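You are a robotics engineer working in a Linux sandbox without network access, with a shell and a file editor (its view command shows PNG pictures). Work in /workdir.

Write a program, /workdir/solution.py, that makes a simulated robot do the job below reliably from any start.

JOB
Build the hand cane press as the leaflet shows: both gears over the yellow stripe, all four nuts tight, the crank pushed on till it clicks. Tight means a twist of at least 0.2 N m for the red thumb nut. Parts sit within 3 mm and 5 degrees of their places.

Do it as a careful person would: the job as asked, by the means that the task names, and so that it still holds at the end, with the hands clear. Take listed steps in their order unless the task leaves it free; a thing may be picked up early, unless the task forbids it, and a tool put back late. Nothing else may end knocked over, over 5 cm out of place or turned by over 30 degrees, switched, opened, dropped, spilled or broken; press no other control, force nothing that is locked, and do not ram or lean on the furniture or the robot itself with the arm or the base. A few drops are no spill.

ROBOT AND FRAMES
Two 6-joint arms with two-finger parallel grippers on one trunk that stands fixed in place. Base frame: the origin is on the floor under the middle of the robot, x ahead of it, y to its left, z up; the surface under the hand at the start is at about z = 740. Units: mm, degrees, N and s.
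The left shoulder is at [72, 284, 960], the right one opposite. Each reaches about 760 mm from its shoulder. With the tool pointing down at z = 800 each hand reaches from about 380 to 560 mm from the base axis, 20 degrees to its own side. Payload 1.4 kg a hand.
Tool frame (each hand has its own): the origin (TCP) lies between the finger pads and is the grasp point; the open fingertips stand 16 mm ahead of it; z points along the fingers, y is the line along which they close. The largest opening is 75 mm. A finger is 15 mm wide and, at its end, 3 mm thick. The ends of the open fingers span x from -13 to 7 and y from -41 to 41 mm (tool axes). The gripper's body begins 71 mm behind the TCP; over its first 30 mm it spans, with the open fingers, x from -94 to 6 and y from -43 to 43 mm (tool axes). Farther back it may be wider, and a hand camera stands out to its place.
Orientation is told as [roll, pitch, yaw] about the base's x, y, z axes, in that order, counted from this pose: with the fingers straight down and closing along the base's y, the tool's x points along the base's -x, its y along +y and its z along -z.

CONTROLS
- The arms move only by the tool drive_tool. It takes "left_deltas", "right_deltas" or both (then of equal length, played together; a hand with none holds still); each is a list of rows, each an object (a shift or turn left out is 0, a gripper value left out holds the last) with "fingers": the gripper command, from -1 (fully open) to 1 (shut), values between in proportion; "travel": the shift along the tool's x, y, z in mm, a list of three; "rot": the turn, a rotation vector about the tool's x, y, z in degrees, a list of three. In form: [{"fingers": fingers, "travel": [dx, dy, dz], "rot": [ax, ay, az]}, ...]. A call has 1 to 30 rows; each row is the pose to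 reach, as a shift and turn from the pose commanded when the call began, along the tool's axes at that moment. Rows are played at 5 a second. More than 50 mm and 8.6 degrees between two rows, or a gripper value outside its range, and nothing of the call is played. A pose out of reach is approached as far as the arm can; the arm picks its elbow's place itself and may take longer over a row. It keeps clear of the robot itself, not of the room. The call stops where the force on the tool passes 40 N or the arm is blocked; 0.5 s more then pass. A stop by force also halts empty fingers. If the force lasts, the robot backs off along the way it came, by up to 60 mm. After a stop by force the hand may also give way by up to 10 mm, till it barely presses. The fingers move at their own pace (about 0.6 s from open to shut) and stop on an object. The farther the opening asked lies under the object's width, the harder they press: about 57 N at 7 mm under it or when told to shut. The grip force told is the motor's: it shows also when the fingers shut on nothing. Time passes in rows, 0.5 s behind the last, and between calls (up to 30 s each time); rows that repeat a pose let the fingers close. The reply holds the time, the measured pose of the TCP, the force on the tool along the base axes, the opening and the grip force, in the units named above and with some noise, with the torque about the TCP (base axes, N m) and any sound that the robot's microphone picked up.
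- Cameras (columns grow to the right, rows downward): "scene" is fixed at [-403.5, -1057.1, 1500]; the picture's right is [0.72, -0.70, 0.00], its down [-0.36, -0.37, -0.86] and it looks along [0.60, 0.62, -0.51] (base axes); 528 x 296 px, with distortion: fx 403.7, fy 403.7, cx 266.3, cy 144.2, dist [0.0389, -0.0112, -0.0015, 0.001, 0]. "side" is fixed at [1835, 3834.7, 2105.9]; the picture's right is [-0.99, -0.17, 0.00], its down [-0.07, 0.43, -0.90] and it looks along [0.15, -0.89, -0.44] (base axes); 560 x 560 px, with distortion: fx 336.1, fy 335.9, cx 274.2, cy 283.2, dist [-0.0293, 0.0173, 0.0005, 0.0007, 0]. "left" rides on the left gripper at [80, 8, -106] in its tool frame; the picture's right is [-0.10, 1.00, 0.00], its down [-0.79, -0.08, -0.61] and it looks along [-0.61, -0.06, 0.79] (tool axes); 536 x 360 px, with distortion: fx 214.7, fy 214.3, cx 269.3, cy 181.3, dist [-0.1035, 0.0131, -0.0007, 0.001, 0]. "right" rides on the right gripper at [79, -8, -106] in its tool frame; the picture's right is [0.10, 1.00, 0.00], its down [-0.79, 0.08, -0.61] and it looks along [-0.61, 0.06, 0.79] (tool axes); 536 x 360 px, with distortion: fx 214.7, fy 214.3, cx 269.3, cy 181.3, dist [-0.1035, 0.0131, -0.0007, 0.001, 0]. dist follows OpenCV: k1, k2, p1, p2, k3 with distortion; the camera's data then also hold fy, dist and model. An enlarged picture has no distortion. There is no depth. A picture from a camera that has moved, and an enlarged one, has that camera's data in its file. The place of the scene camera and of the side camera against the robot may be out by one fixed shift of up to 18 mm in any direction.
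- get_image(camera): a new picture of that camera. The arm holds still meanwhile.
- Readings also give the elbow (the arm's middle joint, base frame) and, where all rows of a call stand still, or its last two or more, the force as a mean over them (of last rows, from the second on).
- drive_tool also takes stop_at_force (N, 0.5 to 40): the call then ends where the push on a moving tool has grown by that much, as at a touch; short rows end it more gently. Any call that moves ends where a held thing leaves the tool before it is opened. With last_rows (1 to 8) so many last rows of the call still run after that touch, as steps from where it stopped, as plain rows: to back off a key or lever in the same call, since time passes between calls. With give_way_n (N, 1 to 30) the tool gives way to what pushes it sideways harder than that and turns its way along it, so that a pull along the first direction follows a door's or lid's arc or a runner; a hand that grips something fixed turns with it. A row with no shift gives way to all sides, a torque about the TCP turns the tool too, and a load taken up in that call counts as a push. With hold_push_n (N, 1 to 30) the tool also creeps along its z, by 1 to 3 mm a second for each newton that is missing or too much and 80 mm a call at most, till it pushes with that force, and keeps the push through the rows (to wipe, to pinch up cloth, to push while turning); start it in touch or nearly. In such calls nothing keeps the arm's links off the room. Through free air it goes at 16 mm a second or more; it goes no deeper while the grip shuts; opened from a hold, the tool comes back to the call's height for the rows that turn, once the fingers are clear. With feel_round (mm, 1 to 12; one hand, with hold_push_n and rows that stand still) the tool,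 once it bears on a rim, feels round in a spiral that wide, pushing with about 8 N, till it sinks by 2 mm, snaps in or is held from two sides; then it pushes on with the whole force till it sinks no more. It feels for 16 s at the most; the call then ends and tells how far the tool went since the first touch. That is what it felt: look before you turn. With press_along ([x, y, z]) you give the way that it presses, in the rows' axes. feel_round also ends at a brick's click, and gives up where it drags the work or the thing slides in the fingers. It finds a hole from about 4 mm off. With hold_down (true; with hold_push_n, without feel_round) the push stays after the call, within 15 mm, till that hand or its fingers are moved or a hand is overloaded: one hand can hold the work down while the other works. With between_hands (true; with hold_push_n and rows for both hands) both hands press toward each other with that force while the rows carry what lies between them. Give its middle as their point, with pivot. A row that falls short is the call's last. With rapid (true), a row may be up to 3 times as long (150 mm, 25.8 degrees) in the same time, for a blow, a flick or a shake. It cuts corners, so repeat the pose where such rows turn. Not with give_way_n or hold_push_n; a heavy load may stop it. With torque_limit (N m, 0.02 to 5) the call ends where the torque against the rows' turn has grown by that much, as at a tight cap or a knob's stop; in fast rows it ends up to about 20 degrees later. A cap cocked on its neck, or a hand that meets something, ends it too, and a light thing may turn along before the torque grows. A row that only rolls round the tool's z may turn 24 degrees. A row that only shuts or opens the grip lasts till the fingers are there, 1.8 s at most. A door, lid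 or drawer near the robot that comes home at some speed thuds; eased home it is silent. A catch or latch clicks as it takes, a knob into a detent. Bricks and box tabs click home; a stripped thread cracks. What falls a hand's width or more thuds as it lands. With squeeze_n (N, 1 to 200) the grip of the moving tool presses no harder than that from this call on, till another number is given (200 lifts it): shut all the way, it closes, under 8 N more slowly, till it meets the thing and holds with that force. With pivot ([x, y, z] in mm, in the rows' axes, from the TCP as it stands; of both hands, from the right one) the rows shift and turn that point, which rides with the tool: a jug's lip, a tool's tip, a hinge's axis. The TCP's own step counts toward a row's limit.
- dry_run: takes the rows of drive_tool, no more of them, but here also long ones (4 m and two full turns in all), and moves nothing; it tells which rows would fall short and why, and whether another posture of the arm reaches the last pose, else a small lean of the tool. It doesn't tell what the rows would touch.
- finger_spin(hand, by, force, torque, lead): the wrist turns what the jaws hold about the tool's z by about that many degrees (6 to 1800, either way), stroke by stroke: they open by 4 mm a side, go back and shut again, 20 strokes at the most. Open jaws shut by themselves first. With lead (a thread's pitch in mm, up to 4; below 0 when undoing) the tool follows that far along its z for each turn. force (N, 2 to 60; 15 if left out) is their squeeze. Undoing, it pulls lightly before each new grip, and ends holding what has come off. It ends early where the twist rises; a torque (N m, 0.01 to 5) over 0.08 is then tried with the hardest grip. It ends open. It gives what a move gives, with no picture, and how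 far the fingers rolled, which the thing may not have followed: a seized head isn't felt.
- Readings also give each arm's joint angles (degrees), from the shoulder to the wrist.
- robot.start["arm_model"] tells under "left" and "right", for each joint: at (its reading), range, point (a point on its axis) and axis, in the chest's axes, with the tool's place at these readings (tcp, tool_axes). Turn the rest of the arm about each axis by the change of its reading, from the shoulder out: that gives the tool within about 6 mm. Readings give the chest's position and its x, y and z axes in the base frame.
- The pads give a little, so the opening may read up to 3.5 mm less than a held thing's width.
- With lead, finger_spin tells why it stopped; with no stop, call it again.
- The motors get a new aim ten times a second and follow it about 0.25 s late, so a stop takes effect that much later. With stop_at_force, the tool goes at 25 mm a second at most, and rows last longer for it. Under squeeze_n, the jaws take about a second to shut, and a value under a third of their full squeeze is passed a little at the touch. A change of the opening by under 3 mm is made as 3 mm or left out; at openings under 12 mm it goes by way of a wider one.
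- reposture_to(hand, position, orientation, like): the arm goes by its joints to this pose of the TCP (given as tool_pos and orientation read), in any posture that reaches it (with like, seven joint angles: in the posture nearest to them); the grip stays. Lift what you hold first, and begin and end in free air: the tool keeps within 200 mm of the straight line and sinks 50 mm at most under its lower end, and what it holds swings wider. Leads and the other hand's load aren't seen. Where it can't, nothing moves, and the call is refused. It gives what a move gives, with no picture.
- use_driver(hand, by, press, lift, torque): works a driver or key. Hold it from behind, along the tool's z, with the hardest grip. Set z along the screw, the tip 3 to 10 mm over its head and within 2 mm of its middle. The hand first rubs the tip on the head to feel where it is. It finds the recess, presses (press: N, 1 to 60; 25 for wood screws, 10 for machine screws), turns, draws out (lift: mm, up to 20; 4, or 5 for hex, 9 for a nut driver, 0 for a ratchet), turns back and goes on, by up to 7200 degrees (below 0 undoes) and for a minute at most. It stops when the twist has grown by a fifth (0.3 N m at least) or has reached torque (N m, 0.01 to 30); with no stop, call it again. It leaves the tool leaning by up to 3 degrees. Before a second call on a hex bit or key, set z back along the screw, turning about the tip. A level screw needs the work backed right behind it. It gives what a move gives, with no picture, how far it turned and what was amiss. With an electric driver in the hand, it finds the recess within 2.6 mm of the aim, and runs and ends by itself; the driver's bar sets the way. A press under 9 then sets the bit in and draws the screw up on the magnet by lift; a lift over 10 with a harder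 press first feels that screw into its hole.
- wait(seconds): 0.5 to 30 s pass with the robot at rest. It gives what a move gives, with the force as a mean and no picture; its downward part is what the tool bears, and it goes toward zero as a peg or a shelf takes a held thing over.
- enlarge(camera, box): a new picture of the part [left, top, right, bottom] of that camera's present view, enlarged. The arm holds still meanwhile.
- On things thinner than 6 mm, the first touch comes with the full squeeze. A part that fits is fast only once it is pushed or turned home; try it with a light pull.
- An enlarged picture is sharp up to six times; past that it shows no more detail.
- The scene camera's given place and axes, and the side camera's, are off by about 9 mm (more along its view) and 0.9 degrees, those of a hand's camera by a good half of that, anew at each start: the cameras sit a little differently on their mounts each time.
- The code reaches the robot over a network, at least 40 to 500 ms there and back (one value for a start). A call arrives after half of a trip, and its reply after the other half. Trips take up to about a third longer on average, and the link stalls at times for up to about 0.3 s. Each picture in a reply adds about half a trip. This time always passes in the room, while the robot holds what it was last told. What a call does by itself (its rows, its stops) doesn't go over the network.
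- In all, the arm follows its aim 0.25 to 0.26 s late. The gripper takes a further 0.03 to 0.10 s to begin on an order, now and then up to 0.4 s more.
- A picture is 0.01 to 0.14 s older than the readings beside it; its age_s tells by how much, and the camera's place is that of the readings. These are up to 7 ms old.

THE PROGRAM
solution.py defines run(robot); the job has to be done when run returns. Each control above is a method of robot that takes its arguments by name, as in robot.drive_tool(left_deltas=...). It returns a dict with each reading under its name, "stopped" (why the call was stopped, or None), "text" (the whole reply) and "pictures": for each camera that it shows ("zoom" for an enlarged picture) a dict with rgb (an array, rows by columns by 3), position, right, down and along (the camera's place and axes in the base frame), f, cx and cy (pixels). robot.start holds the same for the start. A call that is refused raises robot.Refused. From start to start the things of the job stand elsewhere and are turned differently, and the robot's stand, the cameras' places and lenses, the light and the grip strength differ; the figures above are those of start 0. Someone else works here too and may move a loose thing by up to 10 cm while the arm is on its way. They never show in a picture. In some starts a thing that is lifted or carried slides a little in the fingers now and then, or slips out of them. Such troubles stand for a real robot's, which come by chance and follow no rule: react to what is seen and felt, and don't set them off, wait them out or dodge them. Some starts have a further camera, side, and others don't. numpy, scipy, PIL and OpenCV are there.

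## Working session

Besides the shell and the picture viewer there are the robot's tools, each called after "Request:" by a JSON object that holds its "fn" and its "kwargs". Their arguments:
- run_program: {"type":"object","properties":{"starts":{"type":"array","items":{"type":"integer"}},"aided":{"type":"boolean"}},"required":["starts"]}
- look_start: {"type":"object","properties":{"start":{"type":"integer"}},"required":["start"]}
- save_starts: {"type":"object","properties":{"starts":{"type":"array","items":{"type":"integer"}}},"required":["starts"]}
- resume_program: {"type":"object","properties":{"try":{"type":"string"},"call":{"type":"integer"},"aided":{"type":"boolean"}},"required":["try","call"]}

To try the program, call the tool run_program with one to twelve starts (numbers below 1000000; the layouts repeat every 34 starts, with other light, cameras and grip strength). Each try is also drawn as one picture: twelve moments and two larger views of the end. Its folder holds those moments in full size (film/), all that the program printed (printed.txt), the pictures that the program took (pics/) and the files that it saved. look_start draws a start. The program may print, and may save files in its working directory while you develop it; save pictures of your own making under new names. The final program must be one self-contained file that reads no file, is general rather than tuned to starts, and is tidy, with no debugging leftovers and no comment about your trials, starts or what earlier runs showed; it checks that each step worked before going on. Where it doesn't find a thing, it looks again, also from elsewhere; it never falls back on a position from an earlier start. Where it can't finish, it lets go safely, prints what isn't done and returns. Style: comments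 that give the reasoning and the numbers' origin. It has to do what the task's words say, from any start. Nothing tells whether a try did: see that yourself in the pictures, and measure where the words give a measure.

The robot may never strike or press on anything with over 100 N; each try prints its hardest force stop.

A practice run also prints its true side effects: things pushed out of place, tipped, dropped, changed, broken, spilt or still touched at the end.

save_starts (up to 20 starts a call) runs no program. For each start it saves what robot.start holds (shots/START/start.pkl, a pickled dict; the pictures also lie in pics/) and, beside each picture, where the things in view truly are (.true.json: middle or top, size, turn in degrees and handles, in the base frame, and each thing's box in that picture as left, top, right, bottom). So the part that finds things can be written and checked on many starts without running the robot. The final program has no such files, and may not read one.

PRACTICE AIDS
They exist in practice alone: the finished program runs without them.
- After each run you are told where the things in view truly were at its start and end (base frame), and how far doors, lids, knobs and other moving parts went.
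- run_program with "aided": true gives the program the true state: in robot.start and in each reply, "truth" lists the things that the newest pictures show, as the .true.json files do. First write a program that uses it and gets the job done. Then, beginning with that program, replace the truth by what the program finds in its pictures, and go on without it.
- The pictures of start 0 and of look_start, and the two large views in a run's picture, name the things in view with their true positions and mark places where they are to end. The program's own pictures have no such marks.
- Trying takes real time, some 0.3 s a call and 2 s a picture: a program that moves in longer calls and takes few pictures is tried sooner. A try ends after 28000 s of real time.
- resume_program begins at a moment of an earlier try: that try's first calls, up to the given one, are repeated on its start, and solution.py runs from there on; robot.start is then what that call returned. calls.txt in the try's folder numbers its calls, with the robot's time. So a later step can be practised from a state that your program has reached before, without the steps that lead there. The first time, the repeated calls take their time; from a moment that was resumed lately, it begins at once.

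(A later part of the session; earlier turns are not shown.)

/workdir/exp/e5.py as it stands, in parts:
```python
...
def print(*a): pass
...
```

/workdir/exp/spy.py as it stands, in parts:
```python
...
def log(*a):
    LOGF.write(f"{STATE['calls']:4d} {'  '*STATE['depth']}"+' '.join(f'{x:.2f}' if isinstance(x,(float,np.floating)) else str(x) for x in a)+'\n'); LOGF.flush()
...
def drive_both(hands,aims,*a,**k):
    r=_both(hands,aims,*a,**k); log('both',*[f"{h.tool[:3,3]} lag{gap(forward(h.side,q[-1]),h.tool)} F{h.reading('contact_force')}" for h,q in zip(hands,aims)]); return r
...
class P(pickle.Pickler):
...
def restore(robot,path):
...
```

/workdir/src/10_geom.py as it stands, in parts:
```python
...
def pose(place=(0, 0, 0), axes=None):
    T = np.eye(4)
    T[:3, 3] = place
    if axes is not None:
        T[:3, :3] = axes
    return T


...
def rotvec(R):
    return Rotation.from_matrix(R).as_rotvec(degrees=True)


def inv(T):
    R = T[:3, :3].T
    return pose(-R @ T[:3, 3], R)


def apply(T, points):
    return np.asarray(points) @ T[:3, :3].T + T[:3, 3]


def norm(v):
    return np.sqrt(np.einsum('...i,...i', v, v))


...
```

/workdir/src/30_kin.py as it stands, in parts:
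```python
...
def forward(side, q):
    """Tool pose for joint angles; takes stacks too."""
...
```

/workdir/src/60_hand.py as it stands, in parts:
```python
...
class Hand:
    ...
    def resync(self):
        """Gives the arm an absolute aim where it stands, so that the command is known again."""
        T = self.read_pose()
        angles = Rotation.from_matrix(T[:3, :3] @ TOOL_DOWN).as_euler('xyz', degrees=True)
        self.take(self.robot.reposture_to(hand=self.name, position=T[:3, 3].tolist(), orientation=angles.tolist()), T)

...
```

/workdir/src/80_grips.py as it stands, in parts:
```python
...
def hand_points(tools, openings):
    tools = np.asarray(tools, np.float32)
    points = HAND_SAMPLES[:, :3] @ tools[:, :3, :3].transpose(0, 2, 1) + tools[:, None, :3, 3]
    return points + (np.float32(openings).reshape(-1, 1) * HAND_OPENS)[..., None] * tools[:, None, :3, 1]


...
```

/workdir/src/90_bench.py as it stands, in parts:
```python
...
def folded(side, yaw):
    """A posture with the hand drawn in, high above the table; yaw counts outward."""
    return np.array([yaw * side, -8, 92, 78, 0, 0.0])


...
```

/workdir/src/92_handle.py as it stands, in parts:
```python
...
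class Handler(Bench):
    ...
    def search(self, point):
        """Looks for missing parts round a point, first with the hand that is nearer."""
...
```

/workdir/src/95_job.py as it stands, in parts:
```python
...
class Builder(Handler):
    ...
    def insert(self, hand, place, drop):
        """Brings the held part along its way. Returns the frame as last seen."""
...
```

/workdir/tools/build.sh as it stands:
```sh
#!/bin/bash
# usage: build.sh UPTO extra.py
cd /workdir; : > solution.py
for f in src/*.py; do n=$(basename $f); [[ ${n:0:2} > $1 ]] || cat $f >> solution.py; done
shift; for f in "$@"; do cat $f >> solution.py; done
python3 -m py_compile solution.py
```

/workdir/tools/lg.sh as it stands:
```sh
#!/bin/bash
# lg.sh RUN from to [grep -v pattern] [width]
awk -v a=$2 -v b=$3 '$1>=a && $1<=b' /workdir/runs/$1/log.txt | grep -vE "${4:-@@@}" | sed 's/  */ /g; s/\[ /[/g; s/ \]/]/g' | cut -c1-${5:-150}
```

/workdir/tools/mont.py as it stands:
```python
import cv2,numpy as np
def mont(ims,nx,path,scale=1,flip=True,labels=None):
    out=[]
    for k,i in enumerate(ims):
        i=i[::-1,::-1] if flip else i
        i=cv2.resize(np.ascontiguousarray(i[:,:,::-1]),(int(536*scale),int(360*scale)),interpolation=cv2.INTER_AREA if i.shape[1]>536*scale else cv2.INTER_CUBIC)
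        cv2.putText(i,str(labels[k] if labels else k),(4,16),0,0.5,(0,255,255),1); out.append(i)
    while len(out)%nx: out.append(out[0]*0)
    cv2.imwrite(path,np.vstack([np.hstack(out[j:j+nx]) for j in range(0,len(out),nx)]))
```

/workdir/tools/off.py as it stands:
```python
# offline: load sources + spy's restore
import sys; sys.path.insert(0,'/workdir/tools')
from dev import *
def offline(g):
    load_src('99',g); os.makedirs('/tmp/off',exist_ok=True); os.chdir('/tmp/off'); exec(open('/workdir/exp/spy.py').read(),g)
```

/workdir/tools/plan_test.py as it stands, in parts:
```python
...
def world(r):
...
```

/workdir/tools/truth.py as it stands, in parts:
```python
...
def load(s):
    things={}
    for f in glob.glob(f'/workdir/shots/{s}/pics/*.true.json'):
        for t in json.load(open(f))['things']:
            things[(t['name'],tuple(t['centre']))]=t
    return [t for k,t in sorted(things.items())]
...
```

```bash
cd /workdir; tools/lg.sh 024_start17 1325 1378 'likeness' 200 | head -90
```

```text
1325 left grip 42 -> 41.40 0.0 moved [0.1 0. 0.1 -0. -0.1 -0.]
1325 sight left T[442.5 -21.4 737.3]
1326 fit ['frame'] 0.68 187 [-0.1 0.5 0.6 0.1 -0.1 0.]
1326 sight -> T[442.4 -20.9 737.9]
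1326 nut_height left nut>[-64. -30. 175.] T[442.4 -20.9 737.9] 0
1327 fit ['nut'] 0.43 184 [-0.5 0.4 5.2 0.1 -2.8 0.7]
1327 fit ['nut'] 0.63 180 [-0.6 -0.1 1.9 0.5 -2.4 0.4]
1327 fit ['nut'] 0.42 202 [-0.3 0.1 0.8 -0.4 -0.9 -1.4]
1327 fit ['nut'] 0.44 180 [-0.4 0.2 0.8 -0.3 -0.3 1.2]
1327 NUT AT [-0.4 -1.3 7.1 5.2 0.5 1.2] guess 0
1327 nut_height -> 7.07
1328 screw_down -> None
1328 fit_part -> None
1328 TRUTH [439.0, -16.0] -90.00 short[-8,0,72]y-90t90 long-[4,-1,126]y-90t90 juice[-2,-2,28]y1t0 pulp[0,-4,29]y1t0 brass[-65,0,59]y0t0 white[-64,-1,100]y0t0 black[-64,-1,140]y0t0 clamp[-63,-2,161]y1t
1328 CHECKPOINT s8_2 call 1328 t 1991.10 cpu 69.70 rss 339 22:59:04
1328 empty_hands
1328 empty_hands -> None
1328 fit_part (nut>[64. 30. 175.],nut>[-64. 30. 175.],nut>[64. -30. 175.],nut>[-64. -30. 175.])
1328 fetch (nut>[-64. 30. 175.])
1328 take nut@[497.2 -269.8 756.] -1 .
1329 left arch [20. -8. 92. 78. 0. 0.] miss [-35.4 37.7 13.6 0.5 -1.9 6.6] dq [12.16, -3.82, 0.04, 1.94, 2.2, 5.08]
1330 right arch [7.7 29.8 104.9 20.6 17.3 32.8] miss [-1.8 -0.8 2. -0.1 -0.3 0.1] dq [-0.05, -0.75, 0.78, -0.34, 0.02, -0.17]
1330 inspect right nut@[497.2 -269.8 756.]
1331 fit ['nut'] 0.87 193 [1.5 -1.4 -1.7 -0.8 -0.3 0.3]
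1331 fit ['nut'] 0.87 193 [0. -0. -0. -0. -0. 0.]
1331 fit ['nut'] 0.87 193 [0. -0. -0. 0.1 -0.2 -9.6]
1331 fit ['nut'] 0.87 194 [0. -0. -0. -0.1 0.2 9.6]
1331 inspect -> True
1332 right glide [492.3 -266.2 824.1] miss [3.2 -1.1 5.1 -0. -1. -0.2] F [-1.7 -1.1 1.] open 36.10
1333 right glide [492. -266.7 764.1] miss [-1.4 -0.8 1.2 0. -0.2 -0.1] F [-0.9 -0.2 1.] open 36.10
1333 right settle [492. -266.7 764.1] miss [-1.4 -0.8 1.2 0. -0.2 -0.1] F [-0.9 -0.2 1.] open 36.10
1334 right grip 0 -> 25.50 59.4 moved [-0.1 0.1 0. 0. -0. 0.]
1335 right glide [490.5 -267.5 825.3] miss [-0.6 -1.2 2.4 -0. -0.2 -0.2] F [0.2 -0.2 -2.4] open 25.50
1335 check_hold right
1336 fit ['nut'] 0.79 158 [0.1 0.1 0.7 0.3 0.3 1.8]
1336 fit ['nut'] 0.88 158 [-0. 0. -0. -0. 0. 0.]
1336 fit ['nut'] 0.87 157 [-0. 0. 0. 0. -0. -9.8]
1336 fit ['nut'] 0.88 158 [-0. 0. 0. -0. 0.1 9.8]
1336 check_hold -> True
1336 take -> (60,7)
1336 fetch -> (right,nut>[-64. 30. 175.],0.00)
1336 insert right nut>[-64. 30. 175.] 0.00
1337 left arch [20. -8. 92. 78. 0. 0.] miss [-33.4 37.9 12.4 0.6 -1.5 6.7] dq [11.68, -3.25, -0.16, 1.91, 1.72, 4.63]
1338 right arch [41.8 45.7 47. 59.8 13.7 24.2] miss [0.1 -3.1 -0.8 -0. -0.3 -0.3] dq [-0.19, -1.05, 2.1, -1.23, 0.21, 0.02]
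1338 sight right T[444.8 -23.9 740.]
1339 fit ['frame'] 0.55 109 [-0.9 -2.7 2.9 -0.1 -0.3 0.9]
1339 fit ['frame'] 0.19 229 [3.8 4.8 2.4 2.8 -2.4 1.6]
1339 fit ['frame'] 0.10 202 [0.3 -0.6 -1.8 -0.1 -0.1 -0.5]
1339 fit ['frame'] 0.24 177 [-6.4 1.9 -0.3 -1.1 1.8 0.2]
1339 fit ['frame'] 0.16 141 [-1.2 0.3 2.3 0.1 -0. 0.]
1339 fit ['frame'] 0.18 275 [2. 0.7 2.1 -1.3 0.4 -2.9]
1339 fit ['frame'] 0.12 241 [-0.7 -0.5 1.2 0.2 0.5 -0.1]
1339 sight -> T[443.8 -26.7 742.9]
1339 check_hold right T[443.8 -26.7 742.9]
1340 fit ['nut'] 0.65 158 [0.1 0.1 -0.1 0.1 0.1 2.]
1340 fit ['nut'] 0.87 158 [-0. -0. 0. 0. 0. 0.1]
1340 fit ['nut'] 0.87 158 [-0. -0. 0. 0.1 0. -9.7]
1340 fit ['nut'] 0.87 158 [-0. -0. 0. -0. 0. 9.9]
1340 fit ['nut'] 0.65 158 [0.1 0.1 -0.1 0.1 0.1 2.]
1340 fit ['nut'] 0.87 158 [-0. -0. 0. 0. 0. 0.1]
1340 fit ['nut'] 0.87 158 [-0. -0. 0. 0.1 0. -9.7]
1340 fit ['nut'] 0.87 158 [-0. -0. 0. 0. 0. 9.9]
1340 fit ['nut'] 0.64 157 [-3.9 -0.9 2.1 0.1 0.1 2.]
1340 fit ['nut'] 0.87 158 [-0.1 -0. 0. 0. 0. 0.1]
1340 fit ['nut'] 0.87 158 [-0.1 -0. 0. 0.1 0. -9.7]
1340 fit ['nut'] 0.87 158 [-0.1 -0. 0. 0. 0. 9.8]
1340 fit ['nut'] 0.65 158 [0.1 0.1 -0.1 0.1 0.1 2.]
1340 fit ['nut'] 0.87 158 [-0. -0. 0. 0. 0. 0.1]
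1340 fit ['nut'] 0.87 158 [-0. -0. 0. 0.1 0. -9.7]
1340 fit ['nut'] 0.87 158 [-0. -0. 0. 0. 0. 9.9]
1340 fit ['nut'] 0.34 164 [0.6 0.8 -1.6 -1.3 5.8 -0.1]
1340 fit ['nut'] 0.38 169 [1. 0.3 -0.6 -0.2 0.3 -1.4]
1340 fit ['nut'] 0.39 171 [1.5 0.2 -0.8 -0.8 0.2 -1.3]
1340 fit ['nut'] 0.37 168 [2. 0.5 -1. 0. 0.2 -0.4]
1340 check_hold -> True
1341 right glide [467.8 36.4 946.8] miss [-0.9 -0.1 -2.3 0.1 0.3 0.2] F [10.8 9.4 2.7] open 25.50
1341 line_up right T[-64. 30. 193.5] T[443.8 -26.7 742.9]
1341 sight right T[443.8 -26.7 742.9]
1342 fit ['frame'] 0.66 66 [-0.2 2.9 3.4 -0.1 -0.1 -0.7]
1342 sight -> T[443.7 -23.7 746.3]
1342 check_hold right T[443.7 -23.7 746.3]
1343 fit ['nut'] 0.64 158 [0.1 0. 0. 0. -0.3 2.]
1343 fit ['nut'] 0.84 158 [-0. -0. 0. 0. 0. 0.1]
1343 fit ['nut'] 0.84 158 [-0. -0. 0. 0.1 0. -9.7]
1343 fit ['nut'] 0.85 157 [-0. -0. 0. -0. -0. 9.9]
1343 fit ['nut'] 0.64 158 [0.1 0. 0. 0. -0.3 2.1]
1343 fit ['nut'] 0.84 158 [-0. -0. 0. 0. 0. 0.]
1343 fit ['nut'] 0.84 158 [-0. -0. 0. 0.1 0. -9.7]
1343 fit ['nut'] 0.85 157 [-0. -0. 0. -0. -0. 9.9]
1343 fit ['nut'] 0.64 158 [0.1 0. 0. 0. -0.3 2.1]
```

```bash
cd /workdir; for s in 1 2 3 4 5 9 10 12 17 21; do echo "== $s"; grep -h '!!' runs/024_start$s/log.txt | sed -E 's/[0-9.-]+/N/g; s/^ *N *//' | cut -c1-170 | sort | uniq -c | sort -rn | head -7; done
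```

```text
== 1
      4 !! drive_tool stopped in row N (right hand): the torque grew by the amount asked; the commanded pose is now the measured one stopped in row N (right hand): the torque gre
      2 !! drive_tool stopped in row N (left hand): the torque grew by the amount asked; the commanded pose is now the measured one stopped in row N (left hand): the torque grew 
      1 !! drive_tool stopped in row N (left hand): the held thing left the tool; the commanded pose is now the measured one stopped in row N (left hand): the held thing left the
      1 !! drive_tool None heard: thud, thud
      1 !! drive_tool None heard: thud
== 2
      6 !! drive_tool stopped in row N (left hand): the torque grew by the amount asked; the commanded pose is now the measured one stopped in row N (left hand): the torque grew 
== 3
     23 !! drive_tool stopped in row N (left hand): the torque grew by the amount asked; the commanded pose is now the measured one stopped in row N (left hand): the torque grew 
     17 !! drive_tool stopped in row N (left hand): the held thing left the tool; the commanded pose is now the measured one stopped in row N (left hand): the held thing left the
      1 !! drive_tool None heard: thud
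== 4
      5 !! drive_tool stopped in row N (left hand): the torque grew by the amount asked; the commanded pose is now the measured one stopped in row N (left hand): the torque grew 
      4 !! drive_tool stopped in row N (right hand): the torque grew by the amount asked; the commanded pose is now the measured one stopped in row N (right hand): the torque gre
      1 !! drive_tool stopped in row N (left hand): the held thing left the tool; the commanded pose is now the measured one stopped in row N (left hand): the held thing left the
== 5
      4 !! drive_tool stopped in row N (right hand): the torque grew by the amount asked; the commanded pose is now the measured one stopped in row N (right hand): the torque gre
      2 !! drive_tool stopped in row N (left hand): the torque grew by the amount asked; the commanded pose is now the measured one stopped in row N (left hand): the torque grew 
== 9
      5 !! drive_tool stopped in row N (right hand): the torque grew by the amount asked; the commanded pose is now the measured one stopped in row N (right hand): the torque gre
      5 !! drive_tool stopped in row N (left hand): the torque grew by the amount asked; the commanded pose is now the measured one stopped in row N (left hand): the torque grew 
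== 10
      9 !! drive_tool stopped in row N (left hand): the torque grew by the amount asked; the commanded pose is now the measured one stopped in row N (left hand): the torque grew 
      1 !! drive_tool stopped in row N (right hand): the held thing left the tool; the commanded pose is now the measured one stopped in row N (right hand): the held thing left t
      1 !! drive_tool stopped in row N (left hand): the held thing left the tool; the commanded pose is now the measured one stopped in row N (left hand): the held thing left the
      1 !! drive_tool None heard: thud
== 12
      4 !! drive_tool stopped in row N (right hand): the torque grew by the amount asked; the commanded pose is now the measured one stopped in row N (right hand): the torque gre
      2 !! drive_tool stopped in row N (left hand): the torque grew by the amount asked; the commanded pose is now the measured one stopped in row N (left hand): the torque grew 
      1 !! drive_tool stopped in row N (left hand): the held thing left the tool; the commanded pose is now the measured one stopped in row N (left hand): the held thing left the
      1 !! drive_tool stopped in row N (left hand): the force on the tool passed its limit at N N (the readings are from after the stop); the commanded pose is now the measured o
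      1 !! drive_tool None heard: thud
== 17
      4 !! drive_tool stopped in row N (right hand): the torque grew by the amount asked; the commanded pose is now the measured one stopped in row N (right hand): the torque gre
      2 !! drive_tool None left hand out of reach, approached as far as the arm can: row N (row N: joint N at its end (N is at the shoulder); short by N mm and N degrees)
      1 !! drive_tool stopped in row N (left hand): the held thing left the tool; the commanded pose is now the measured one stopped in row N (left hand): the held thing left the
== 21
     75 !! drive_tool None right hand out of reach, approached as far as the arm can: row N (row N: joint N, N at its end (N is at the shoulder); short by N mm and N degrees)
     41 !! drive_tool None left hand out of reach, approached as far as the arm can: row N (row N: the arm can't take that pose from this posture; short by N mm and N degrees)
     24 !! drive_tool None right hand out of reach, approached as far as the arm can: row N (row N: joint N at its end (N is at the shoulder); short by N mm and N degrees)
      3 !! drive_tool None right hand out of reach, approached as far as the arm can: row N (row N: the arm would meet the other arm; short by N mm and N degrees)
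      3 !! drive_tool None left hand out of reach, approached as far as the arm can: row N (row N: the arm would meet the robot's body; short by N mm and N degrees)
      2 !! drive_tool stopped in row N (left hand): the held thing left the tool; the commanded pose is now the measured one heard: thud | stopped in row N (left hand): the held 
      1 !! drive_tool stopped in row N (left hand): the force on the tool passed its limit at N N (the readings are from after the stop); the commanded pose is now the measured o
```

```bash
cd /workdir; grep -n '!!' runs/024_start17/log.txt | cut -c1-220; python3 - <<'E'
import pickle,numpy as np
np.set_printoptions(precision=1,suppress=True,linewidth=200)
d=pickle.load(open('shots/1/start.pkl','rb'))
print(d.keys())
am=d['arm_model']; 
import json
print(json.dumps(am['left'],default=str)[:1500])
print(d['text'][:1500])
E
```

```text
125:  60       !! drive_tool stopped in row 5 (left hand): the held thing left the tool; the commanded pose is now the measured one stopped in row 5 (left hand): the held thing left the tool; the commanded pose is now th
2658: 931     !! drive_tool stopped in row 24 (right hand): the torque grew by the amount asked; the commanded pose is now the measured one stopped in row 24 (right hand): the torque grew by the amount asked; the command
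2662: 937     !! drive_tool stopped in row 19 (right hand): the torque grew by the amount asked; the commanded pose is now the measured one stopped in row 19 (right hand): the torque grew by the amount asked; the command
2884:1068     !! drive_tool stopped in row 30 (right hand): the torque grew by the amount asked; the commanded pose is now the measured one stopped in row 30 (right hand): the torque grew by the amount asked; the command
2888:1074     !! drive_tool stopped in row 8 (right hand): the torque grew by the amount asked; the commanded pose is now the measured one stopped in row 8 (right hand): the torque grew by the amount asked; the commanded
3065:1135     !! drive_tool None left hand out of reach, approached as far as the arm can: row 19 (row 19: joint 4 at its end (1 is at the shoulder); short by 27.0 mm and 7.0 degrees)
3070:1137     !! drive_tool None left hand out of reach, approached as far as the arm can: row 28 (row 28: joint 4 at its end (1 is at the shoulder); short by 2.0 mm and 8.0 degrees)
dict_keys(['stopped', 'text', 'time', 'left_tool_pos', 'left_orientation', 'left_contact_force', 'left_ft_torque', 'left_opening', 'left_finger_force', 'left_joint angles', 'left_elbow', 'right_tool_pos', 'right_orientation', 'right_contact_force', 'right_ft_torque', 'right_opening', 'right_finger_force', 'right_joint angles', 'right_elbow', 'chest position', 'chest axes', 'pictures', 'arm_model'])
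{"at": [-31.46, 5.49, 0.0, 88.37, 85.63, 90.62, -31.08], "range": [[-148.0, 173.0], [-88.0, 118.0], [0.0, 0.0], [2.0, 175.0], [-88.0, 88.0], [2.0, 178.0], [-118.0, 118.0]], "point": [[60.0, 300.0, -40.9], [77.1, 310.4, 0.0], [77.1, 310.4, 0.0], [98.6, 323.6, 262.8], [310.6, 453.3, 306.2], [344.8, 474.3, 232.6], [311.2, 454.1, 196.9]], "axis": [[0.0, 0.0, -1.0], [-0.5219, 0.853, 0.0], [0.0, 0.0, 0.0], [-0.5219, 0.853, 0.0], [-0.5219, 0.853, 0.0], [0.853, 0.5219, 0.0091], [-0.0021, -0.014, 0.9999]], "slides": [false, false, false, false, false, false, false], "tcp": [267.5, 455.7, 65.8], "tool_axes": [[-1.0, -0.0068, -0.0022], [-0.0068, 0.9999, 0.014], [0.0021, 0.014, -0.9999]]}
time: 0.0
left_tool_pos: [267.6, 455.6, 1025.9]
left_orientation: [0.8, -0.1, 0.4]
left_contact_force: [1.4, -0.1, 0.3]
left_ft_torque: [-0.02, 0.01, 0.0]
left_opening: 74.9
left_finger_force: 0.0
left_joint angles: [-31.5, 5.5, 0.0, 88.4, 85.6, 90.6, -31.1]
left_elbow: [98.9, 323.8, 1223.2]
right_tool_pos: [256.1, -469.4, 988.2]
right_orientation: [-0.8, 0.6, -0.4]
right_contact_force: [1.7, -0.3, 0.0]
right_ft_torque: [0.03, -0.02, 0.01]
right_opening: 74.9
right_finger_force: 0.1
right_joint angles: [-34.6, 4.8, 0.0, 97.9, 77.4, 91.0, -34.3]
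right_elbow: [94.0, -324.0, 1223.1]
chest position: [0.0, 0.0, 959.9]
chest axes: [[1.0, -0.0004, 0.0], [0.0004, 1.0, 0.0], [0.0, 0.0, 1.0]]
```

```bash
cd /workdir; tools/lg.sh 024_start17 1085 1150 "likeness|fit |check_hold|sight " 210 | head -90
```

```text
1085 right glide [475.4 -331.9 765.3] miss [-1.9 -0. 0.6 -0.1 0.2 0.] F [-5.8 1.3 2.6] open 36.10
1085 right settle [475.4 -331.9 765.3] miss [-1.9 -0. 0.6 -0.1 0.2 0.] F [-5.8 1.3 2.6] open 36.10
1086 right grip 0 -> 25.50 59.2 moved [-0. -0.2 0.1 -0. 0. 0.]
1087 right glide [473.6 -332.2 826.1] miss [-0.8 -0.5 0.8 0. 0.2 -0.1] F [0. -0.3 -2.6] open 25.50
1088 take -> (64,7)
1088 fetch -> (right,nut>[-64. -30. 175.],0.00)
1088 insert right nut>[-64. -30. 175.] 0.00
1089 right arch [44.7 45.4 44.8 72. 9.8 29.] miss [1. -0.3 0.8 0.1 0.3 -0.] dq [-0.2, 0.51, -1.12, 0.71, -0.29, -0.08]
1092 right glide [415.2 37.5 946.6] miss [1.4 -1.6 -1.2 -0.3 0.1 0.] F [6.4 7.5 2.6] open 25.50
1092 line_up right T[-64. -30. 193.5] T[443.5 -25. 740.8]
1096 right settle [415.4 37.5 947.3] miss [-0.4 -1.1 2. -0.2 0.1 -0.] F [1. 2. 0.8] open 25.50
1096 line_up -> T[443.6 -24.6 741.6]
1096 advance right T[417.1 38.3 936.] T[416.9 38.4 925.]
1097 right glide [415.2 37.6 936.3] miss [0.9 -0.1 7.3 0.6 -0.8 -0.] F [7.5 8.1 6.4] open 25.50
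1098 right rattle [415.2 37.6 936.3] miss [0.2 0.1 6.1 0.3 -0.6 -0.1] F [-8. -7.7 -0.8] open 25.50
1099 right rattle [415.2 37.6 936.3] miss [0.5 0.1 5.7 0.4 -0.3 0.2] F [0.3 0.1 7.3] open 25.50
1099 advance -> False
1100 right glide [415.4 37.5 947.3] miss [0.7 -1.7 -1.5 -0.5 0.2 -0.3] F [2.5 2.7 1.2] open 25.50
1100 line_up right T[-64. -30. 193.5] T[443.6 -24.6 741.6]
1104 right settle [414.6 38.4 946.7] miss [-0.4 -0.3 0.4 -0.1 -0. -0.1] F [-4.6 -5.7 -3.3] open 25.50
1104 line_up -> T[442.8 -24.2 741.2]
1104 advance right T[416.3 39.1 935.4] T[416.1 39.1 924.4]
1105 right glide [414.4 38.4 935.7] miss [0.9 0.7 7.7 0.9 -0.9 -0.1] F [5. 4.7 5.1] open 25.50
1106 right rattle [414.4 38.4 935.7] miss [1.2 0.4 6.5 0.6 -0.8 -0.] F [-7.7 -9.3 -0.2] open 25.50
1107 right rattle [414.4 38.4 935.7] miss [1. 0.7 6.3 0.5 -0.7 -0.1] F [-3.1 -3.1 4.3] open 25.50
1107 advance -> False
1108 right glide [414.6 38.4 946.7] miss [-1.1 0.1 -0.4 -0.4 0.2 0.1] F [-9.5 -10.2 -5.2] open 25.50
1108 line_up right T[-64. -30. 193.5] T[442.8 -24.2 741.2]
1111 right settle [413.5 39.1 946.6] miss [1.1 -0.3 -0.4 0. -0. -0.1] F [-6.4 -6.6 -4.2] open 25.50
1111 line_up -> T[441.5 -23.3 741.1]
1111 advance right T[415.2 39.9 935.4] T[415. 39.9 924.4]
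1112 right glide [413.3 39.2 935.6] miss [0.8 1.9 8. 0.6 -0.6 0.1] F [6.5 6.1 3.9] open 25.50
1113 right rattle [413.3 39.2 935.6] miss [0.8 1.6 6.6 0.6 -0.8 0.] F [-5.7 -5.4 1.6] open 25.50
1114 right rattle [413.3 39.2 935.6] miss [1.2 0.8 6.5 0.5 -0.6 0.1] F [-6.5 -7. 1.7] open 25.50
1114 advance -> False
1115 right glide [413.5 39.1 946.6] miss [1.5 -0.2 -0.3 0.1 0.1 -0.3] F [-5.1 -6.3 -3.1] open 25.50
1115 line_up right T[-64. -30. 193.5] T[441.5 -23.3 741.1]
1117 right settle [414.6 38.3 946.4] miss [-0. 0.9 -0.1 -0.1 0.4 -0.1] F [-5.1 -6.3 -3.1] open 25.50
1117 line_up -> T[442.7 -24. 741.]
1117 advance right T[416.3 39. 935.3] T[416.1 39.1 924.3]
1118 right glide [414.5 38.4 935.4] miss [1.9 2.2 7.8 1.1 -0.8 -0.] F [2. 1.3 3.9] open 25.50
1119 right rattle [414.5 38.4 935.4] miss [0.6 3. 7. 1. -0.8 0.3] F [-8.2 -8.8 0.1] open 25.50
1120 right rattle [414.5 38.4 935.4] miss [1.6 1.7 6.4 1. -0.8 0.2] F [-9.6 -8.2 1.] open 25.50
1120 advance -> False
1121 right glide [414.6 38.3 946.4] miss [-0.4 -1.2 -3.3 -0.4 0.4 -0.3] F [-10. -9.9 -5.2] open 25.50
1121 line_up right T[-64. -30. 193.5] T[442.7 -24. 741.]
1125 right settle [414.3 38.1 946.3] miss [-0.6 0.5 -0.4 -0. -0. -0.1] F [-3.7 -2.3 -3.6] open 25.50
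1125 line_up -> T[442.8 -24.3 741.1]
1125 advance right T[416.1 38.9 935.3] T[415.9 38.9 924.3]
1126 right glide [414.2 38.2 935.3] miss [0.6 0.7 7.1 0.5 -0.6 0.2] F [5.1 6.2 6.1] open 25.50
1127 right rattle [414.2 38.2 935.3] miss [-0.9 -0. 0.8 -0. -0.1 0.2] F [-0.7 1. 2.6] open 25.50
1127 advance -> True
1127 insert -> T[442.8 -24.3 741.1]
1129 HELD AT [-1.8 0.9 8.5 0.1 -0.9 0.3]
1129 start_thread right nut>[-64. -30. 175.] T[442.4 -24.3 740.6]
1130 start_thread -> None
1130 let_go right 3
1132 right grip 33.50 -> 33.40 0.0 moved [0.4 -0.3 0.1 -0. 0. -0.]
1132 let_go -> None
1133 screw_down nut>[-64. -30. 175.]
1133 STROKE 1 -10 215 180
1134 right arch [-20. -8. 92. 78. 0. 0.] miss [0.2 -1.2 2.4 -0.3 -0.8 0.1] dq [-0.23, -0.47, -0.06, -0.31, -0.1, -0.35]
1135 !! drive_tool None left hand out of reach, approached as far as the arm can: row 19 (row 19: joint 4 at its end (1 is at the shoulder); short by 27.0 mm and 7.0 degrees)
1135 left arch [-37.8 40.7 52.2 86.7 10. 87.9] miss [8.2 54.6 20. 0.4 -1.1 14.4] dq [6.27, -6.75, 6.56, -1.79, -1.13, -8.2]
1137 !! drive_tool None left hand out of reach, approached as far as the arm can: row 28 (row 28: joint 4 at its end (1 is at the shoulder); short by 2.0 mm and 8.0 degrees)
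1139 left glide [416.8 39.8 935.7] miss [10.1 51.4 17.5 0.1 -1.9 6.2] F [-0.8 1.4 -0.3] open 42.20
1140 nut_height left nut>[-64. -30. 175.] T[440.9 -24.2 738.3] 8.50
1141 NUT AT [-0.3 -1.1 7. 5.1 0.6 1.2] guess 8.50
1141 nut_height -> 7.00
1143 left grip 0 -> 0.40 0.1 moved [-1.4 0. -3.3 0.3 0.4 -0.1]
1144 fwd 0 7.00 1.00 [12.4 55.2 8.7 0.7 -1.4 7.1] 0.40 [0.5 -0.4 -0.1] [0.02, -0.01, 0.07] 1633.20
1146 left grip 42 -> 41.80 0.0 moved [0. 0.1 0. 0. -0. -0.]
1150 left grip 0 -> 0.00 0.1 moved [0.3 0.9 -1.5 0.2 0.2 0.1]
```

```bash
cd /workdir; cat > exp/m1.py <<'E'
def run(robot):
    import re
    job=Builder(robot)
    hands=list(job.hands.values())
    for h in hands: h.resync()
    drive_both(hands,[[folded(h.side,20)] for h in hands],(75,75))
    out=[]
    for h in hands:
      for yaw in (50,55,60,65,70,75,80,85,90):
        for elbow in (40,80,120):
            # tool down, shoulder pitch swept
            qs=[np.array([-yaw*h.side,-20,100,60,0,0.])]+[np.array([-yaw*h.side,a,elbow,np.clip(180-a-elbow,-80,80),0,0.]) for a in range(0,100,8) if a+elbow<215]
            poses=forward(h.side,np.array(qs))
            rows=[{'travel':D[:3,3].tolist(),'rot':rotvec(D[:3,:3]).tolist()} for D in inv(h.command)@poses]
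            try: r=robot.dry_run(**{h.name+'_deltas':rows}); t=r['text']
            except robot.Refused as e: t='REF '+str(e)
            print(h.name,yaw,elbow,t[:600].replace('\n',' '))
E
tools/build.sh 99 exp/m1.py
```

```text
(no output)
```

Request:
{"fn": "run_program", "kwargs": {"starts": [21]}}

```text
start 21: the program ran to its end; ended at 25 s after 57 calls; force stops 0; side effects: none; picture: runs/025_start21/film.png
truly, at the start (base frame, mm): short-shafted roller middle [480.0, 466.0, 780.0], turned -120.0 degrees; hand press frame middle [513.0, 190.0, 831.0], turned -90.0 degrees; long-shafted roller middle [570.0, 477.0, 780.0], turned -123.0 degrees; juice pan middle [300.0, 431.0, 761.0], turned -63.0 degrees; pulp strainer middle [420.0, 371.0, 758.0], turned -76.0 degrees; feed plate middle [425.0, 591.0, 757.0], turned -177.0 degrees; brass bearing block middle [311.0, -105.0, 762.0], turned -44.0 degrees; white spacer block middle [584.0, -236.0, 753.0], turned 130.0 degrees; black top block middle [331.0, 20.0, 761.0], turned -90.0 degrees; clamp bridge middle [492.0, 25.0, 755.0], turned 64.0 degrees; brass bearing block middle [406.0, -55.0, 762.0], turned -90.0 degrees; white spacer block middle [481.0, -55.0, 775.0], turned -90.0 degrees; black top block middle [325.0, -166.0, 761.0], turned 88.0 degrees; clamp bridge middle [564.0, -55.0, 755.0], turned -90.0 degrees; red thumb nut middle [360.0, 68.0, 751.0], turned 0.0 degrees; red thumb nut middle [329.0, -35.0, 756.0], turned 115.0 degrees
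truly, at the end (base frame, mm): short-shafted roller middle [480.0, 466.0, 780.0], turned -120.0 degrees; hand press frame middle [513.0, 190.0, 831.0], turned -90.0 degrees; long-shafted roller middle [570.0, 477.0, 780.0], turned -123.0 degrees; juice pan middle [300.0, 431.0, 761.0], turned -63.0 degrees; pulp strainer middle [420.0, 371.0, 758.0], turned -76.0 degrees; feed plate middle [425.0, 591.0, 757.0], turned -177.0 degrees; brass bearing block middle [311.0, -105.0, 762.0], turned -44.0 degrees; white spacer block middle [584.0, -236.0, 753.0], turned 130.0 degrees; black top block middle [331.0, 20.0, 761.0], turned -90.0 degrees; clamp bridge middle [492.0, 25.0, 755.0], turned 64.0 degrees; brass bearing block middle [406.0, -55.0, 762.0], turned -90.0 degrees; white spacer block middle [481.0, -55.0, 775.0], turned -90.0 degrees; black top block middle [325.0, -166.0, 761.0], turned 88.0 degrees; clamp bridge middle [564.0, -55.0, 755.0], turned -90.0 degrees; red thumb nut middle [360.0, 68.0, 751.0], turned 0.0 degrees; red thumb nut middle [329.0, -35.0, 756.0], turned 115.0 degrees
the robot's body; short by 41.0 mm and 3.0 degrees; no clear posture reaches the last pose from here; it does with the tool turned by [26.0, 15.0, 0.0] degrees about the base axes)
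right 75 80 right hand would fall short: row 7, 8, 9, 10, 11, 12, 13, 14 (row 7: the arm would meet the robot's body; short by 25.0 mm and 0.0 degrees; no clear posture reaches the last pose from here)
right 75 120 right hand would fall short: row 4, 5, 6, 7, 8, 9, 10, 11, 12, 13 (row 4: the arm would meet the robot's body; short by 41.0 mm and 0.0 degrees; no clear posture reaches the last pose from here; it does with the tool turned by [8.0, 29.0, 0.0] degrees about the base axes)
right 80 40 right hand would fall short: row 9, 10, 11, 12, 13, 14 (row 9: the arm would meet the other arm; short by 7.0 mm and 1.0 degrees; no clear posture reaches the last pose from here)
right 80 80 right hand would fall short: row 7, 8, 9, 10, 11, 12, 13, 14 (row 7: the arm would meet the robot's body; short by 25.0 mm and 0.0 degrees; no clear posture reaches the last pose from here)
right 80 120 right hand would fall short: row 4, 5, 6, 7, 8, 9, 10, 11, 12, 13 (row 4: the arm would meet the robot's body; short by 41.0 mm and 0.0 degrees; no clear posture reaches the last pose from here)
right 85 40 right hand would fall short: row 2, 7, 9, 10, 11, 12, 13, 14 (row 2: the arm would meet the robot's body; short by 3.0 mm and 0.0 degrees; no clear posture reaches the last pose from here)
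right 85 80 right hand would fall short: row 7, 8, 9, 10, 11, 12, 13, 14 (row 7: the arm would meet the robot's body; short by 24.0 mm and 0.0 degrees; no clear posture reaches the last pose from here)
right 85 120 right hand would fall short: row 4, 5, 6, 7, 8, 9, 10, 11, 12, 13 (row 4: the arm would meet the robot's body; short by 40.0 mm and 0.0 degrees; no clear posture reaches the last pose from here)
right 90 40 right hand would fall short: row 2, 3, 7, 8, 9, 10, 11, 12, 13, 14 (row 2: the arm would meet the robot's body; short by 20.0 mm and 2.0 degrees; no clear posture reaches the last pose from here)
right 90 80 right hand would fall short: row 7, 8, 9, 10, 11, 12, 13, 14 (row 7: the arm would meet the robot's body; short by 24.0 mm and 0.0 degrees; no clear posture reaches the last pose from here)
right 90 120 right hand would fall short: row 4, 5, 6, 7, 8, 9, 10, 11, 12, 13 (row 4: the arm would meet the robot's body; short by 39.0 mm and 0.0 degrees; no clear posture reaches the last pose from here)
```

```bash
cd /workdir; python3 - <<'E'
import re
for l in open('runs/025_start21/printed.txt'):
    w=l.split()
    if len(w)<4 or w[0] not in('left','right'): continue
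    m=re.search(r'short: row ([\d, ]+)\(row \d+: (.*?); short by ([\d.]+)',l)
    rows=[int(x) for x in m.group(1).replace(',',' ').split()] if m else []
    print(w[:3],[(r-2)*8 for r in rows],m.group(2)[-12:] if m else '',m.group(3) if m else '')
E
```

```text
['left', '50', '40'] []  
['left', '50', '80'] []  
['left', '50', '120'] []  
['left', '55', '40'] []  
['left', '55', '80'] []  
['left', '55', '120'] [16, 24, 32, 40, 48, 56, 64, 72, 80, 88] robot's body 37.0
['left', '60', '40'] []  
['left', '60', '80'] []  
['left', '60', '120'] [16, 24, 32, 40, 48, 56, 64, 72, 80, 88] robot's body 39.0
['left', '65', '40'] []  
['left', '65', '80'] []  
['left', '65', '120'] [16, 24, 32, 40, 48, 56, 64, 72, 80, 88] robot's body 40.0
['left', '70', '40'] [72, 80, 88, 96] robot's body 47.0
['left', '70', '80'] [40, 48, 56, 64, 72, 80, 88, 96] robot's body 25.0
['left', '70', '120'] [16, 24, 32, 40, 48, 56, 64, 72, 80, 88] robot's body 40.0
['left', '75', '40'] [64, 72, 80, 88, 96] robot's body 41.0
['left', '75', '80'] [40, 48, 56, 64, 72, 80, 88, 96] robot's body 25.0
['left', '75', '120'] [16, 24, 32, 40, 48, 56, 64, 72, 80, 88] robot's body 40.0
['left', '80', '40'] [56, 64, 72, 80, 88, 96] he other arm 7.0
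['left', '80', '80'] [40, 48, 56, 64, 72, 80, 88, 96] robot's body 25.0
['left', '80', '120'] [16, 24, 32, 40, 48, 56, 64, 72, 80, 88] robot's body 40.0
['left', '85', '40'] [40, 56, 64, 72, 80, 88, 96] he other arm 13.0
['left', '85', '80'] [40, 48, 56, 64, 72, 80, 88, 96] robot's body 24.0
['left', '85', '120'] [16, 24, 32, 40, 48, 56, 64, 72, 80, 88] robot's body 38.0
['left', '90', '40'] [40, 48, 56, 64, 72, 80, 88, 96] he other arm 18.0
['left', '90', '80'] [40, 48, 56, 64, 72, 80, 88, 96] robot's body 24.0
['left', '90', '120'] [16, 24, 32, 40, 48, 56, 64, 72, 80, 88] robot's body 38.0
['right', '50', '40'] []  
['right', '50', '80'] []  
['right', '50', '120'] []  
['right', '55', '40'] []  
['right', '55', '80'] []  
['right', '55', '120'] [16, 24, 32, 40, 48, 56, 64, 72, 80, 88] robot's body 36.0
['right', '60', '40'] []  
['right', '60', '80'] []  
['right', '60', '120'] [16, 24, 32, 40, 48, 56, 64, 72, 80, 88] robot's body 40.0
['right', '65', '40'] []  
['right', '65', '80'] []  
['right', '65', '120'] [16, 24, 32, 40, 48, 56, 64, 72, 80, 88] robot's body 40.0
['right', '70', '40'] [72, 80, 88, 96] robot's body 45.0
['right', '70', '80'] [40, 48, 56, 64, 72, 80, 88, 96] robot's body 24.0
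['right', '70', '120'] [16, 24, 32, 40, 48, 56, 64, 72, 80, 88] robot's body 40.0
['right', '75', '40'] [64, 72, 80, 88, 96] robot's body 41.0
['right', '75', '80'] [40, 48, 56, 64, 72, 80, 88, 96] robot's body 25.0
['right', '75', '120'] [16, 24, 32, 40, 48, 56, 64, 72, 80, 88] robot's body 41.0
['right', '80', '40'] [56, 64, 72, 80, 88, 96] he other arm 7.0
['right', '80', '80'] [40, 48, 56, 64, 72, 80, 88, 96] robot's body 25.0
['right', '80', '120'] [16, 24, 32, 40, 48, 56, 64, 72, 80, 88] robot's body 41.0
['right', '85', '40'] [0, 40, 56, 64, 72, 80, 88, 96] robot's body 3.0
['right', '85', '80'] [40, 48, 56, 64, 72, 80, 88, 96] robot's body 24.0
['right', '85', '120'] [16, 24, 32, 40, 48, 56, 64, 72, 80, 88] robot's body 40.0
['right', '90', '40'] [0, 8, 40, 48, 56, 64, 72, 80, 88, 96] robot's body 20.0
['right', '90', '80'] [40, 48, 56, 64, 72, 80, 88, 96] robot's body 24.0
['right', '90', '120'] [16, 24, 32, 40, 48, 56, 64, 72, 80, 88] robot's body 39.0
```

View /workdir/start0/pics/000_scene.png

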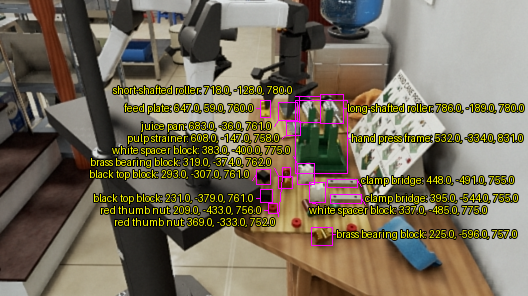

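```bash
cd /workdir; cat > /tmp/a.py <<'E'
import sys; sys.path.insert(0,'/workdir/tools')
from off import *
offline(globals())
import re
def desc(q):
    T=forward(1,np.array(q,float)); P=hand_points(T[None],[75])[0]
    cam=apply(T,(86,0,-114)); kn=apply(T,(-44,0,-166))
    return f'tcp{T[:3,3]} cam{cam} knuckle{kn} minx {P[P[:,0].argmin()]}'
for n,q in [('s21 blocked',[-68.7,51.7,66.6,44.7,-36.9,-63]),('pass',[-70,64,40,76,0,0]),('fail47',[-70,72,40,68,0,0]),('pass',[-65,72,40,68,0,0]),('pass',[-65,96,40,44,0,0]),('pass',[-65,48,80,52,0,0]),('pass',[-65,64,80,36,0,0]),('pass',[-65,96,80,4,0,0]),('pass',[-50,24,120,36,0,0]),('pass',[-50,56,120,4,0,0]),('pass',[-50,88,120,-28,0,0]),('fail37',[-55,16,120,44,0,0]),('fail25',[-70,40,80,60,0,0])]:
    print(n,desc(q))
E
python3 /tmp/a.py
```

```text
s21 blocked tcp[ 312.5 -159.3  833.9] cam[ 173.3 -159.3  865.7] knuckle[ 239.2 -159.3  989.2] minx [ 173.3 -151.3  865.7]
pass tcp[ 219.2 -137.4  834.4] cam[189.8 -56.5 948.4] knuckle[ 234.2 -178.7 1000.4] minx [ 156.4 -153.   895.6]
fail47 tcp[ 223.  -147.9  765.1] cam[193.6 -67.1 879.1] knuckle[ 238.1 -189.2  931.1] minx [ 160.2 -163.5  826.3]
pass tcp[ 261.4 -132.   765.1] cam[225.1 -54.  879.1] knuckle[ 280.  -171.8  931.1] minx [ 200.3 -153.   826.3]
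pass tcp[ 250.9 -109.5  557.5] cam[214.6 -31.5 671.5] knuckle[ 269.5 -149.4  723.5] minx [ 189.8 -130.6  618.7]
pass tcp[229.9 -64.4 792.8] cam[193.6  13.5 906.8] knuckle[ 248.5 -104.3  958.8] minx [168.8 -85.5 854. ]
pass tcp[231.5 -67.7 672.5] cam[195.1  10.2 786.5] knuckle[ 250.1 -107.6  838.5] minx [170.3 -88.8 733.7]
pass tcp[193.3  14.2 451.9] cam[156.9  92.1 565.9] knuckle[211.9 -25.7 617.9] minx [132.1  -6.9 513.1]
pass tcp[237.3  88.7 797.9] cam[182.  154.6 911.9] knuckle[265.6  55.  963.9] minx [175.9 149.4 911.9]
pass tcp[234.7  91.9 627.1] cam[179.4 157.7 741.1] knuckle[262.9  58.2 793.1] minx [173.2 152.6 741.1]
pass tcp[174.2 163.9 484.4] cam[118.9 229.8 598.4] knuckle[202.5 130.2 650.4] minx [112.8 224.6 598.4]
fail37 tcp[210.3  85.4 838.9] cam[161.  155.8 952.9] knuckle[ 235.5   49.3 1004.9] minx [153.7  54.  900.1]
fail25 tcp[192.6 -64.4 851.4] cam[163.2  16.4 965.4] knuckle[ 207.7 -105.7 1017.4] minx [129.8 -80.1 912.6]
```

```bash
cd /workdir; cat > tools/mkinsp.py <<'E'
# collects close-up pictures with their priors from a run
import sys; sys.path.insert(0,'/workdir/tools')
from off import *
offline(globals())
import re,glob
out=[]
for d in sorted(glob.glob(f'/workdir/runs/{sys.argv[1]}_start*')):
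    job=None; cur=None; seen=set()
    for l in open(d+'/log.txt'):
        w=l.split()
        if len(w)<3: continue
        if w[1]=='CHECKPOINT': job=restore(None,f'{d}/ck/{w[2]}.pkl')
        m=re.match(r'\s*(\d+)\s+inspect (left|right) (.*)@\[(.*)\]',l)
        if m and job:
            n=int(m.group(1)); mid=np.array(m.group(4).split(),float); kind=m.group(3)
            c=[p for p in job.world.parts if p.kind.name==kind and not p.fitted and norm(p.middle-mid)<10]
            if not c: continue
            k=n+2 if os.path.exists(f'{d}/ov/{n+2:04d}.pkl') and pickle.load(open(f'{d}/ov/{n+2:04d}.pkl','rb'))['where']=='inspect' else n+1
            key=(kind,tuple((mid//25).astype(int)),m.group(2))
            if key in seen or not os.path.exists(f'{d}/ov/{k:04d}.pkl'): continue
            seen.add(key)
            T=c[0].pose.copy(); T[:3,3]+=mid-c[0].middle
            out.append(dict(run=d,n=k,kind=kind,T=T,others=[(p.kind.name,job.world.press@p.pose if p.fitted else p.pose) for p in job.world.parts if p is not c[0] and (p.fitted or norm(p.middle-mid)>1)],press=job.world.press,boards=job.world.ground.boards))
pickle.dump(out,open('/workdir/exp/insp.pkl','wb')); print(len(out))
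E
python3 tools/mkinsp.py 024; sed -n 1,60p tools/dev.py
```

```text
142
import sys,pickle,glob,time,os
os.environ['OPENBLAS_NUM_THREADS']='1'
sys.path.insert(0,'/workdir/tools')
from mont import mont
import numpy as np, cv2
np.set_printoptions(precision=2,suppress=True,linewidth=200)
def load_src(upto='99',g=None):
    g={} if g is None else g
    for f in sorted(glob.glob('/workdir/src/*.py')):
        if f.split('/')[-1][:2]<=upto: exec(compile(open(f).read(),f,'exec'),g)
    def overlay(pic,S,T,im=None,col=(255,0,255),screens=(),gamma=0.8):
        if im is None: im=(255*np.clip(pic.rgb/255,0,1)**gamma).astype(np.uint8)
        k,_=S.seen_edges(g['apply'](g['inv'](T),pic.eye)); X=g['apply'](T,S.points[k]); X=X[pic.shows(X,screens)]
        for a,b in pic.project(X)[0].round().astype(int): cv2.circle(im,(int(a),int(b)),0,col)
        return im
    g['overlay']=overlay
    return g
def data(run):
    D=pickle.load(open(f'/workdir/runs/{run}/data.pkl','rb'))
    if os.path.exists(f'/workdir/runs/{run}/cal.pkl'): D.update(pickle.load(open(f'/workdir/runs/{run}/cal.pkl','rb')))
    for s in D['log']:
        if s['pic']['rgb'].ndim<3: s['pic']['rgb']=cv2.imdecode(s['pic']['rgb'],1)
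    return D
def mont(ims,nx,path='/workdir/view/a.png',w=400,h=280,flip=True,labels=None):
    out=[]
    for k,i in enumerate(ims):
        i=i[::-1,::-1] if flip else i
        if i.ndim==2: i=np.dstack([i]*3)
        s=min(w/i.shape[1],h/i.shape[0]); j=cv2.resize(np.ascontiguousarray(i[:,:,::-1]),None,fx=s,fy=s,interpolation=cv2.INTER_AREA if s<1 else cv2.INTER_CUBIC)[:h,:w]
        c=np.zeros((h,w,3),np.uint8); c[:j.shape[0],:j.shape[1]]=j
        cv2.putText(c,str(labels[k] if labels else k),(4,14),0,0.45,(0,255,255),1); out.append(c)
    while len(out)%nx: out.append(out[0]*0)
    cv2.imwrite(path,np.vstack([np.hstack(out[j:j+nx]) for j in range(0,len(out),nx)]))
def shapefit(g,build,P,free,views,iters=3,reaches=(4,3),prior=2.0,pitch=2.0,plain=None,colour=None,minsc=0.45,most=600):
    # views: [pic,T,stiffness,belief,screens]
    for it in range(iters):
        S=g['Shape'](*build(P),pitch=pitch)
        if plain: S.plain=plain(S.points)
        dC=[]
        for n in free:
            pc,mk=build({**P,n:P[n]+1e-3}); dC.append((np.vstack(list(pc)+[m for m,_ in mk])-S.corners)/1e-3)
        dC=np.array(dC); A=np.eye(len(free))/prior**2; b=np.zeros(len(free)); sc=[]
        for v in views:
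            T,s,e=g['fit'](v[0],S,v[1],v[2],reaches,colour,v[4],v[3],most); sc.append(s)
            if s<minsc: continue
            step=g['gap'](v[1]*0+T,T); v[1]=T
            e=g['Edges'](v[0],S,T,reaches[-1],colour,v[4],most); pull=g['gap'](T,v[3]); e.solve([1.3,1.0],v[2],pull); k=e.index
            dX=(dC[:,S.ends[k,0]]*(1-S.part[k])+dC[:,S.ends[k,1]]*S.part[k])@T[:3,:3].T
            Jp=(dX*e.J[:,:3]).sum(2).T; w=e.trust; Hi=np.linalg.inv(e.information+v[2]); B=(Jp.T*w)@e.J
            A+=(Jp.T*w)@Jp-B@Hi@B.T; b+=(Jp.T*w)@e.aim-B@Hi@((e.J.T*w)@e.aim+v[2]@pull)
        d=np.linalg.solve(A,b)
        for n,x in zip(free,d): P[n]=P[n]+1.3*x
    sd=np.sqrt(np.diag(np.linalg.inv(A)))
    print(' '.join(f'{n}={P[n]:.2f}' for n,s in zip(free,sd)),'| score',np.mean(sc).round(3),len(sc))
    return S
RUNS=sorted(r.split('/')[-2] for r in glob.glob('/workdir/runs/01[3-6]_*/data.pkl'))
def truth_of(run):
    from truth import load
    return load(int(run.split('start')[1])%34)
def picture(g,D,s):
```

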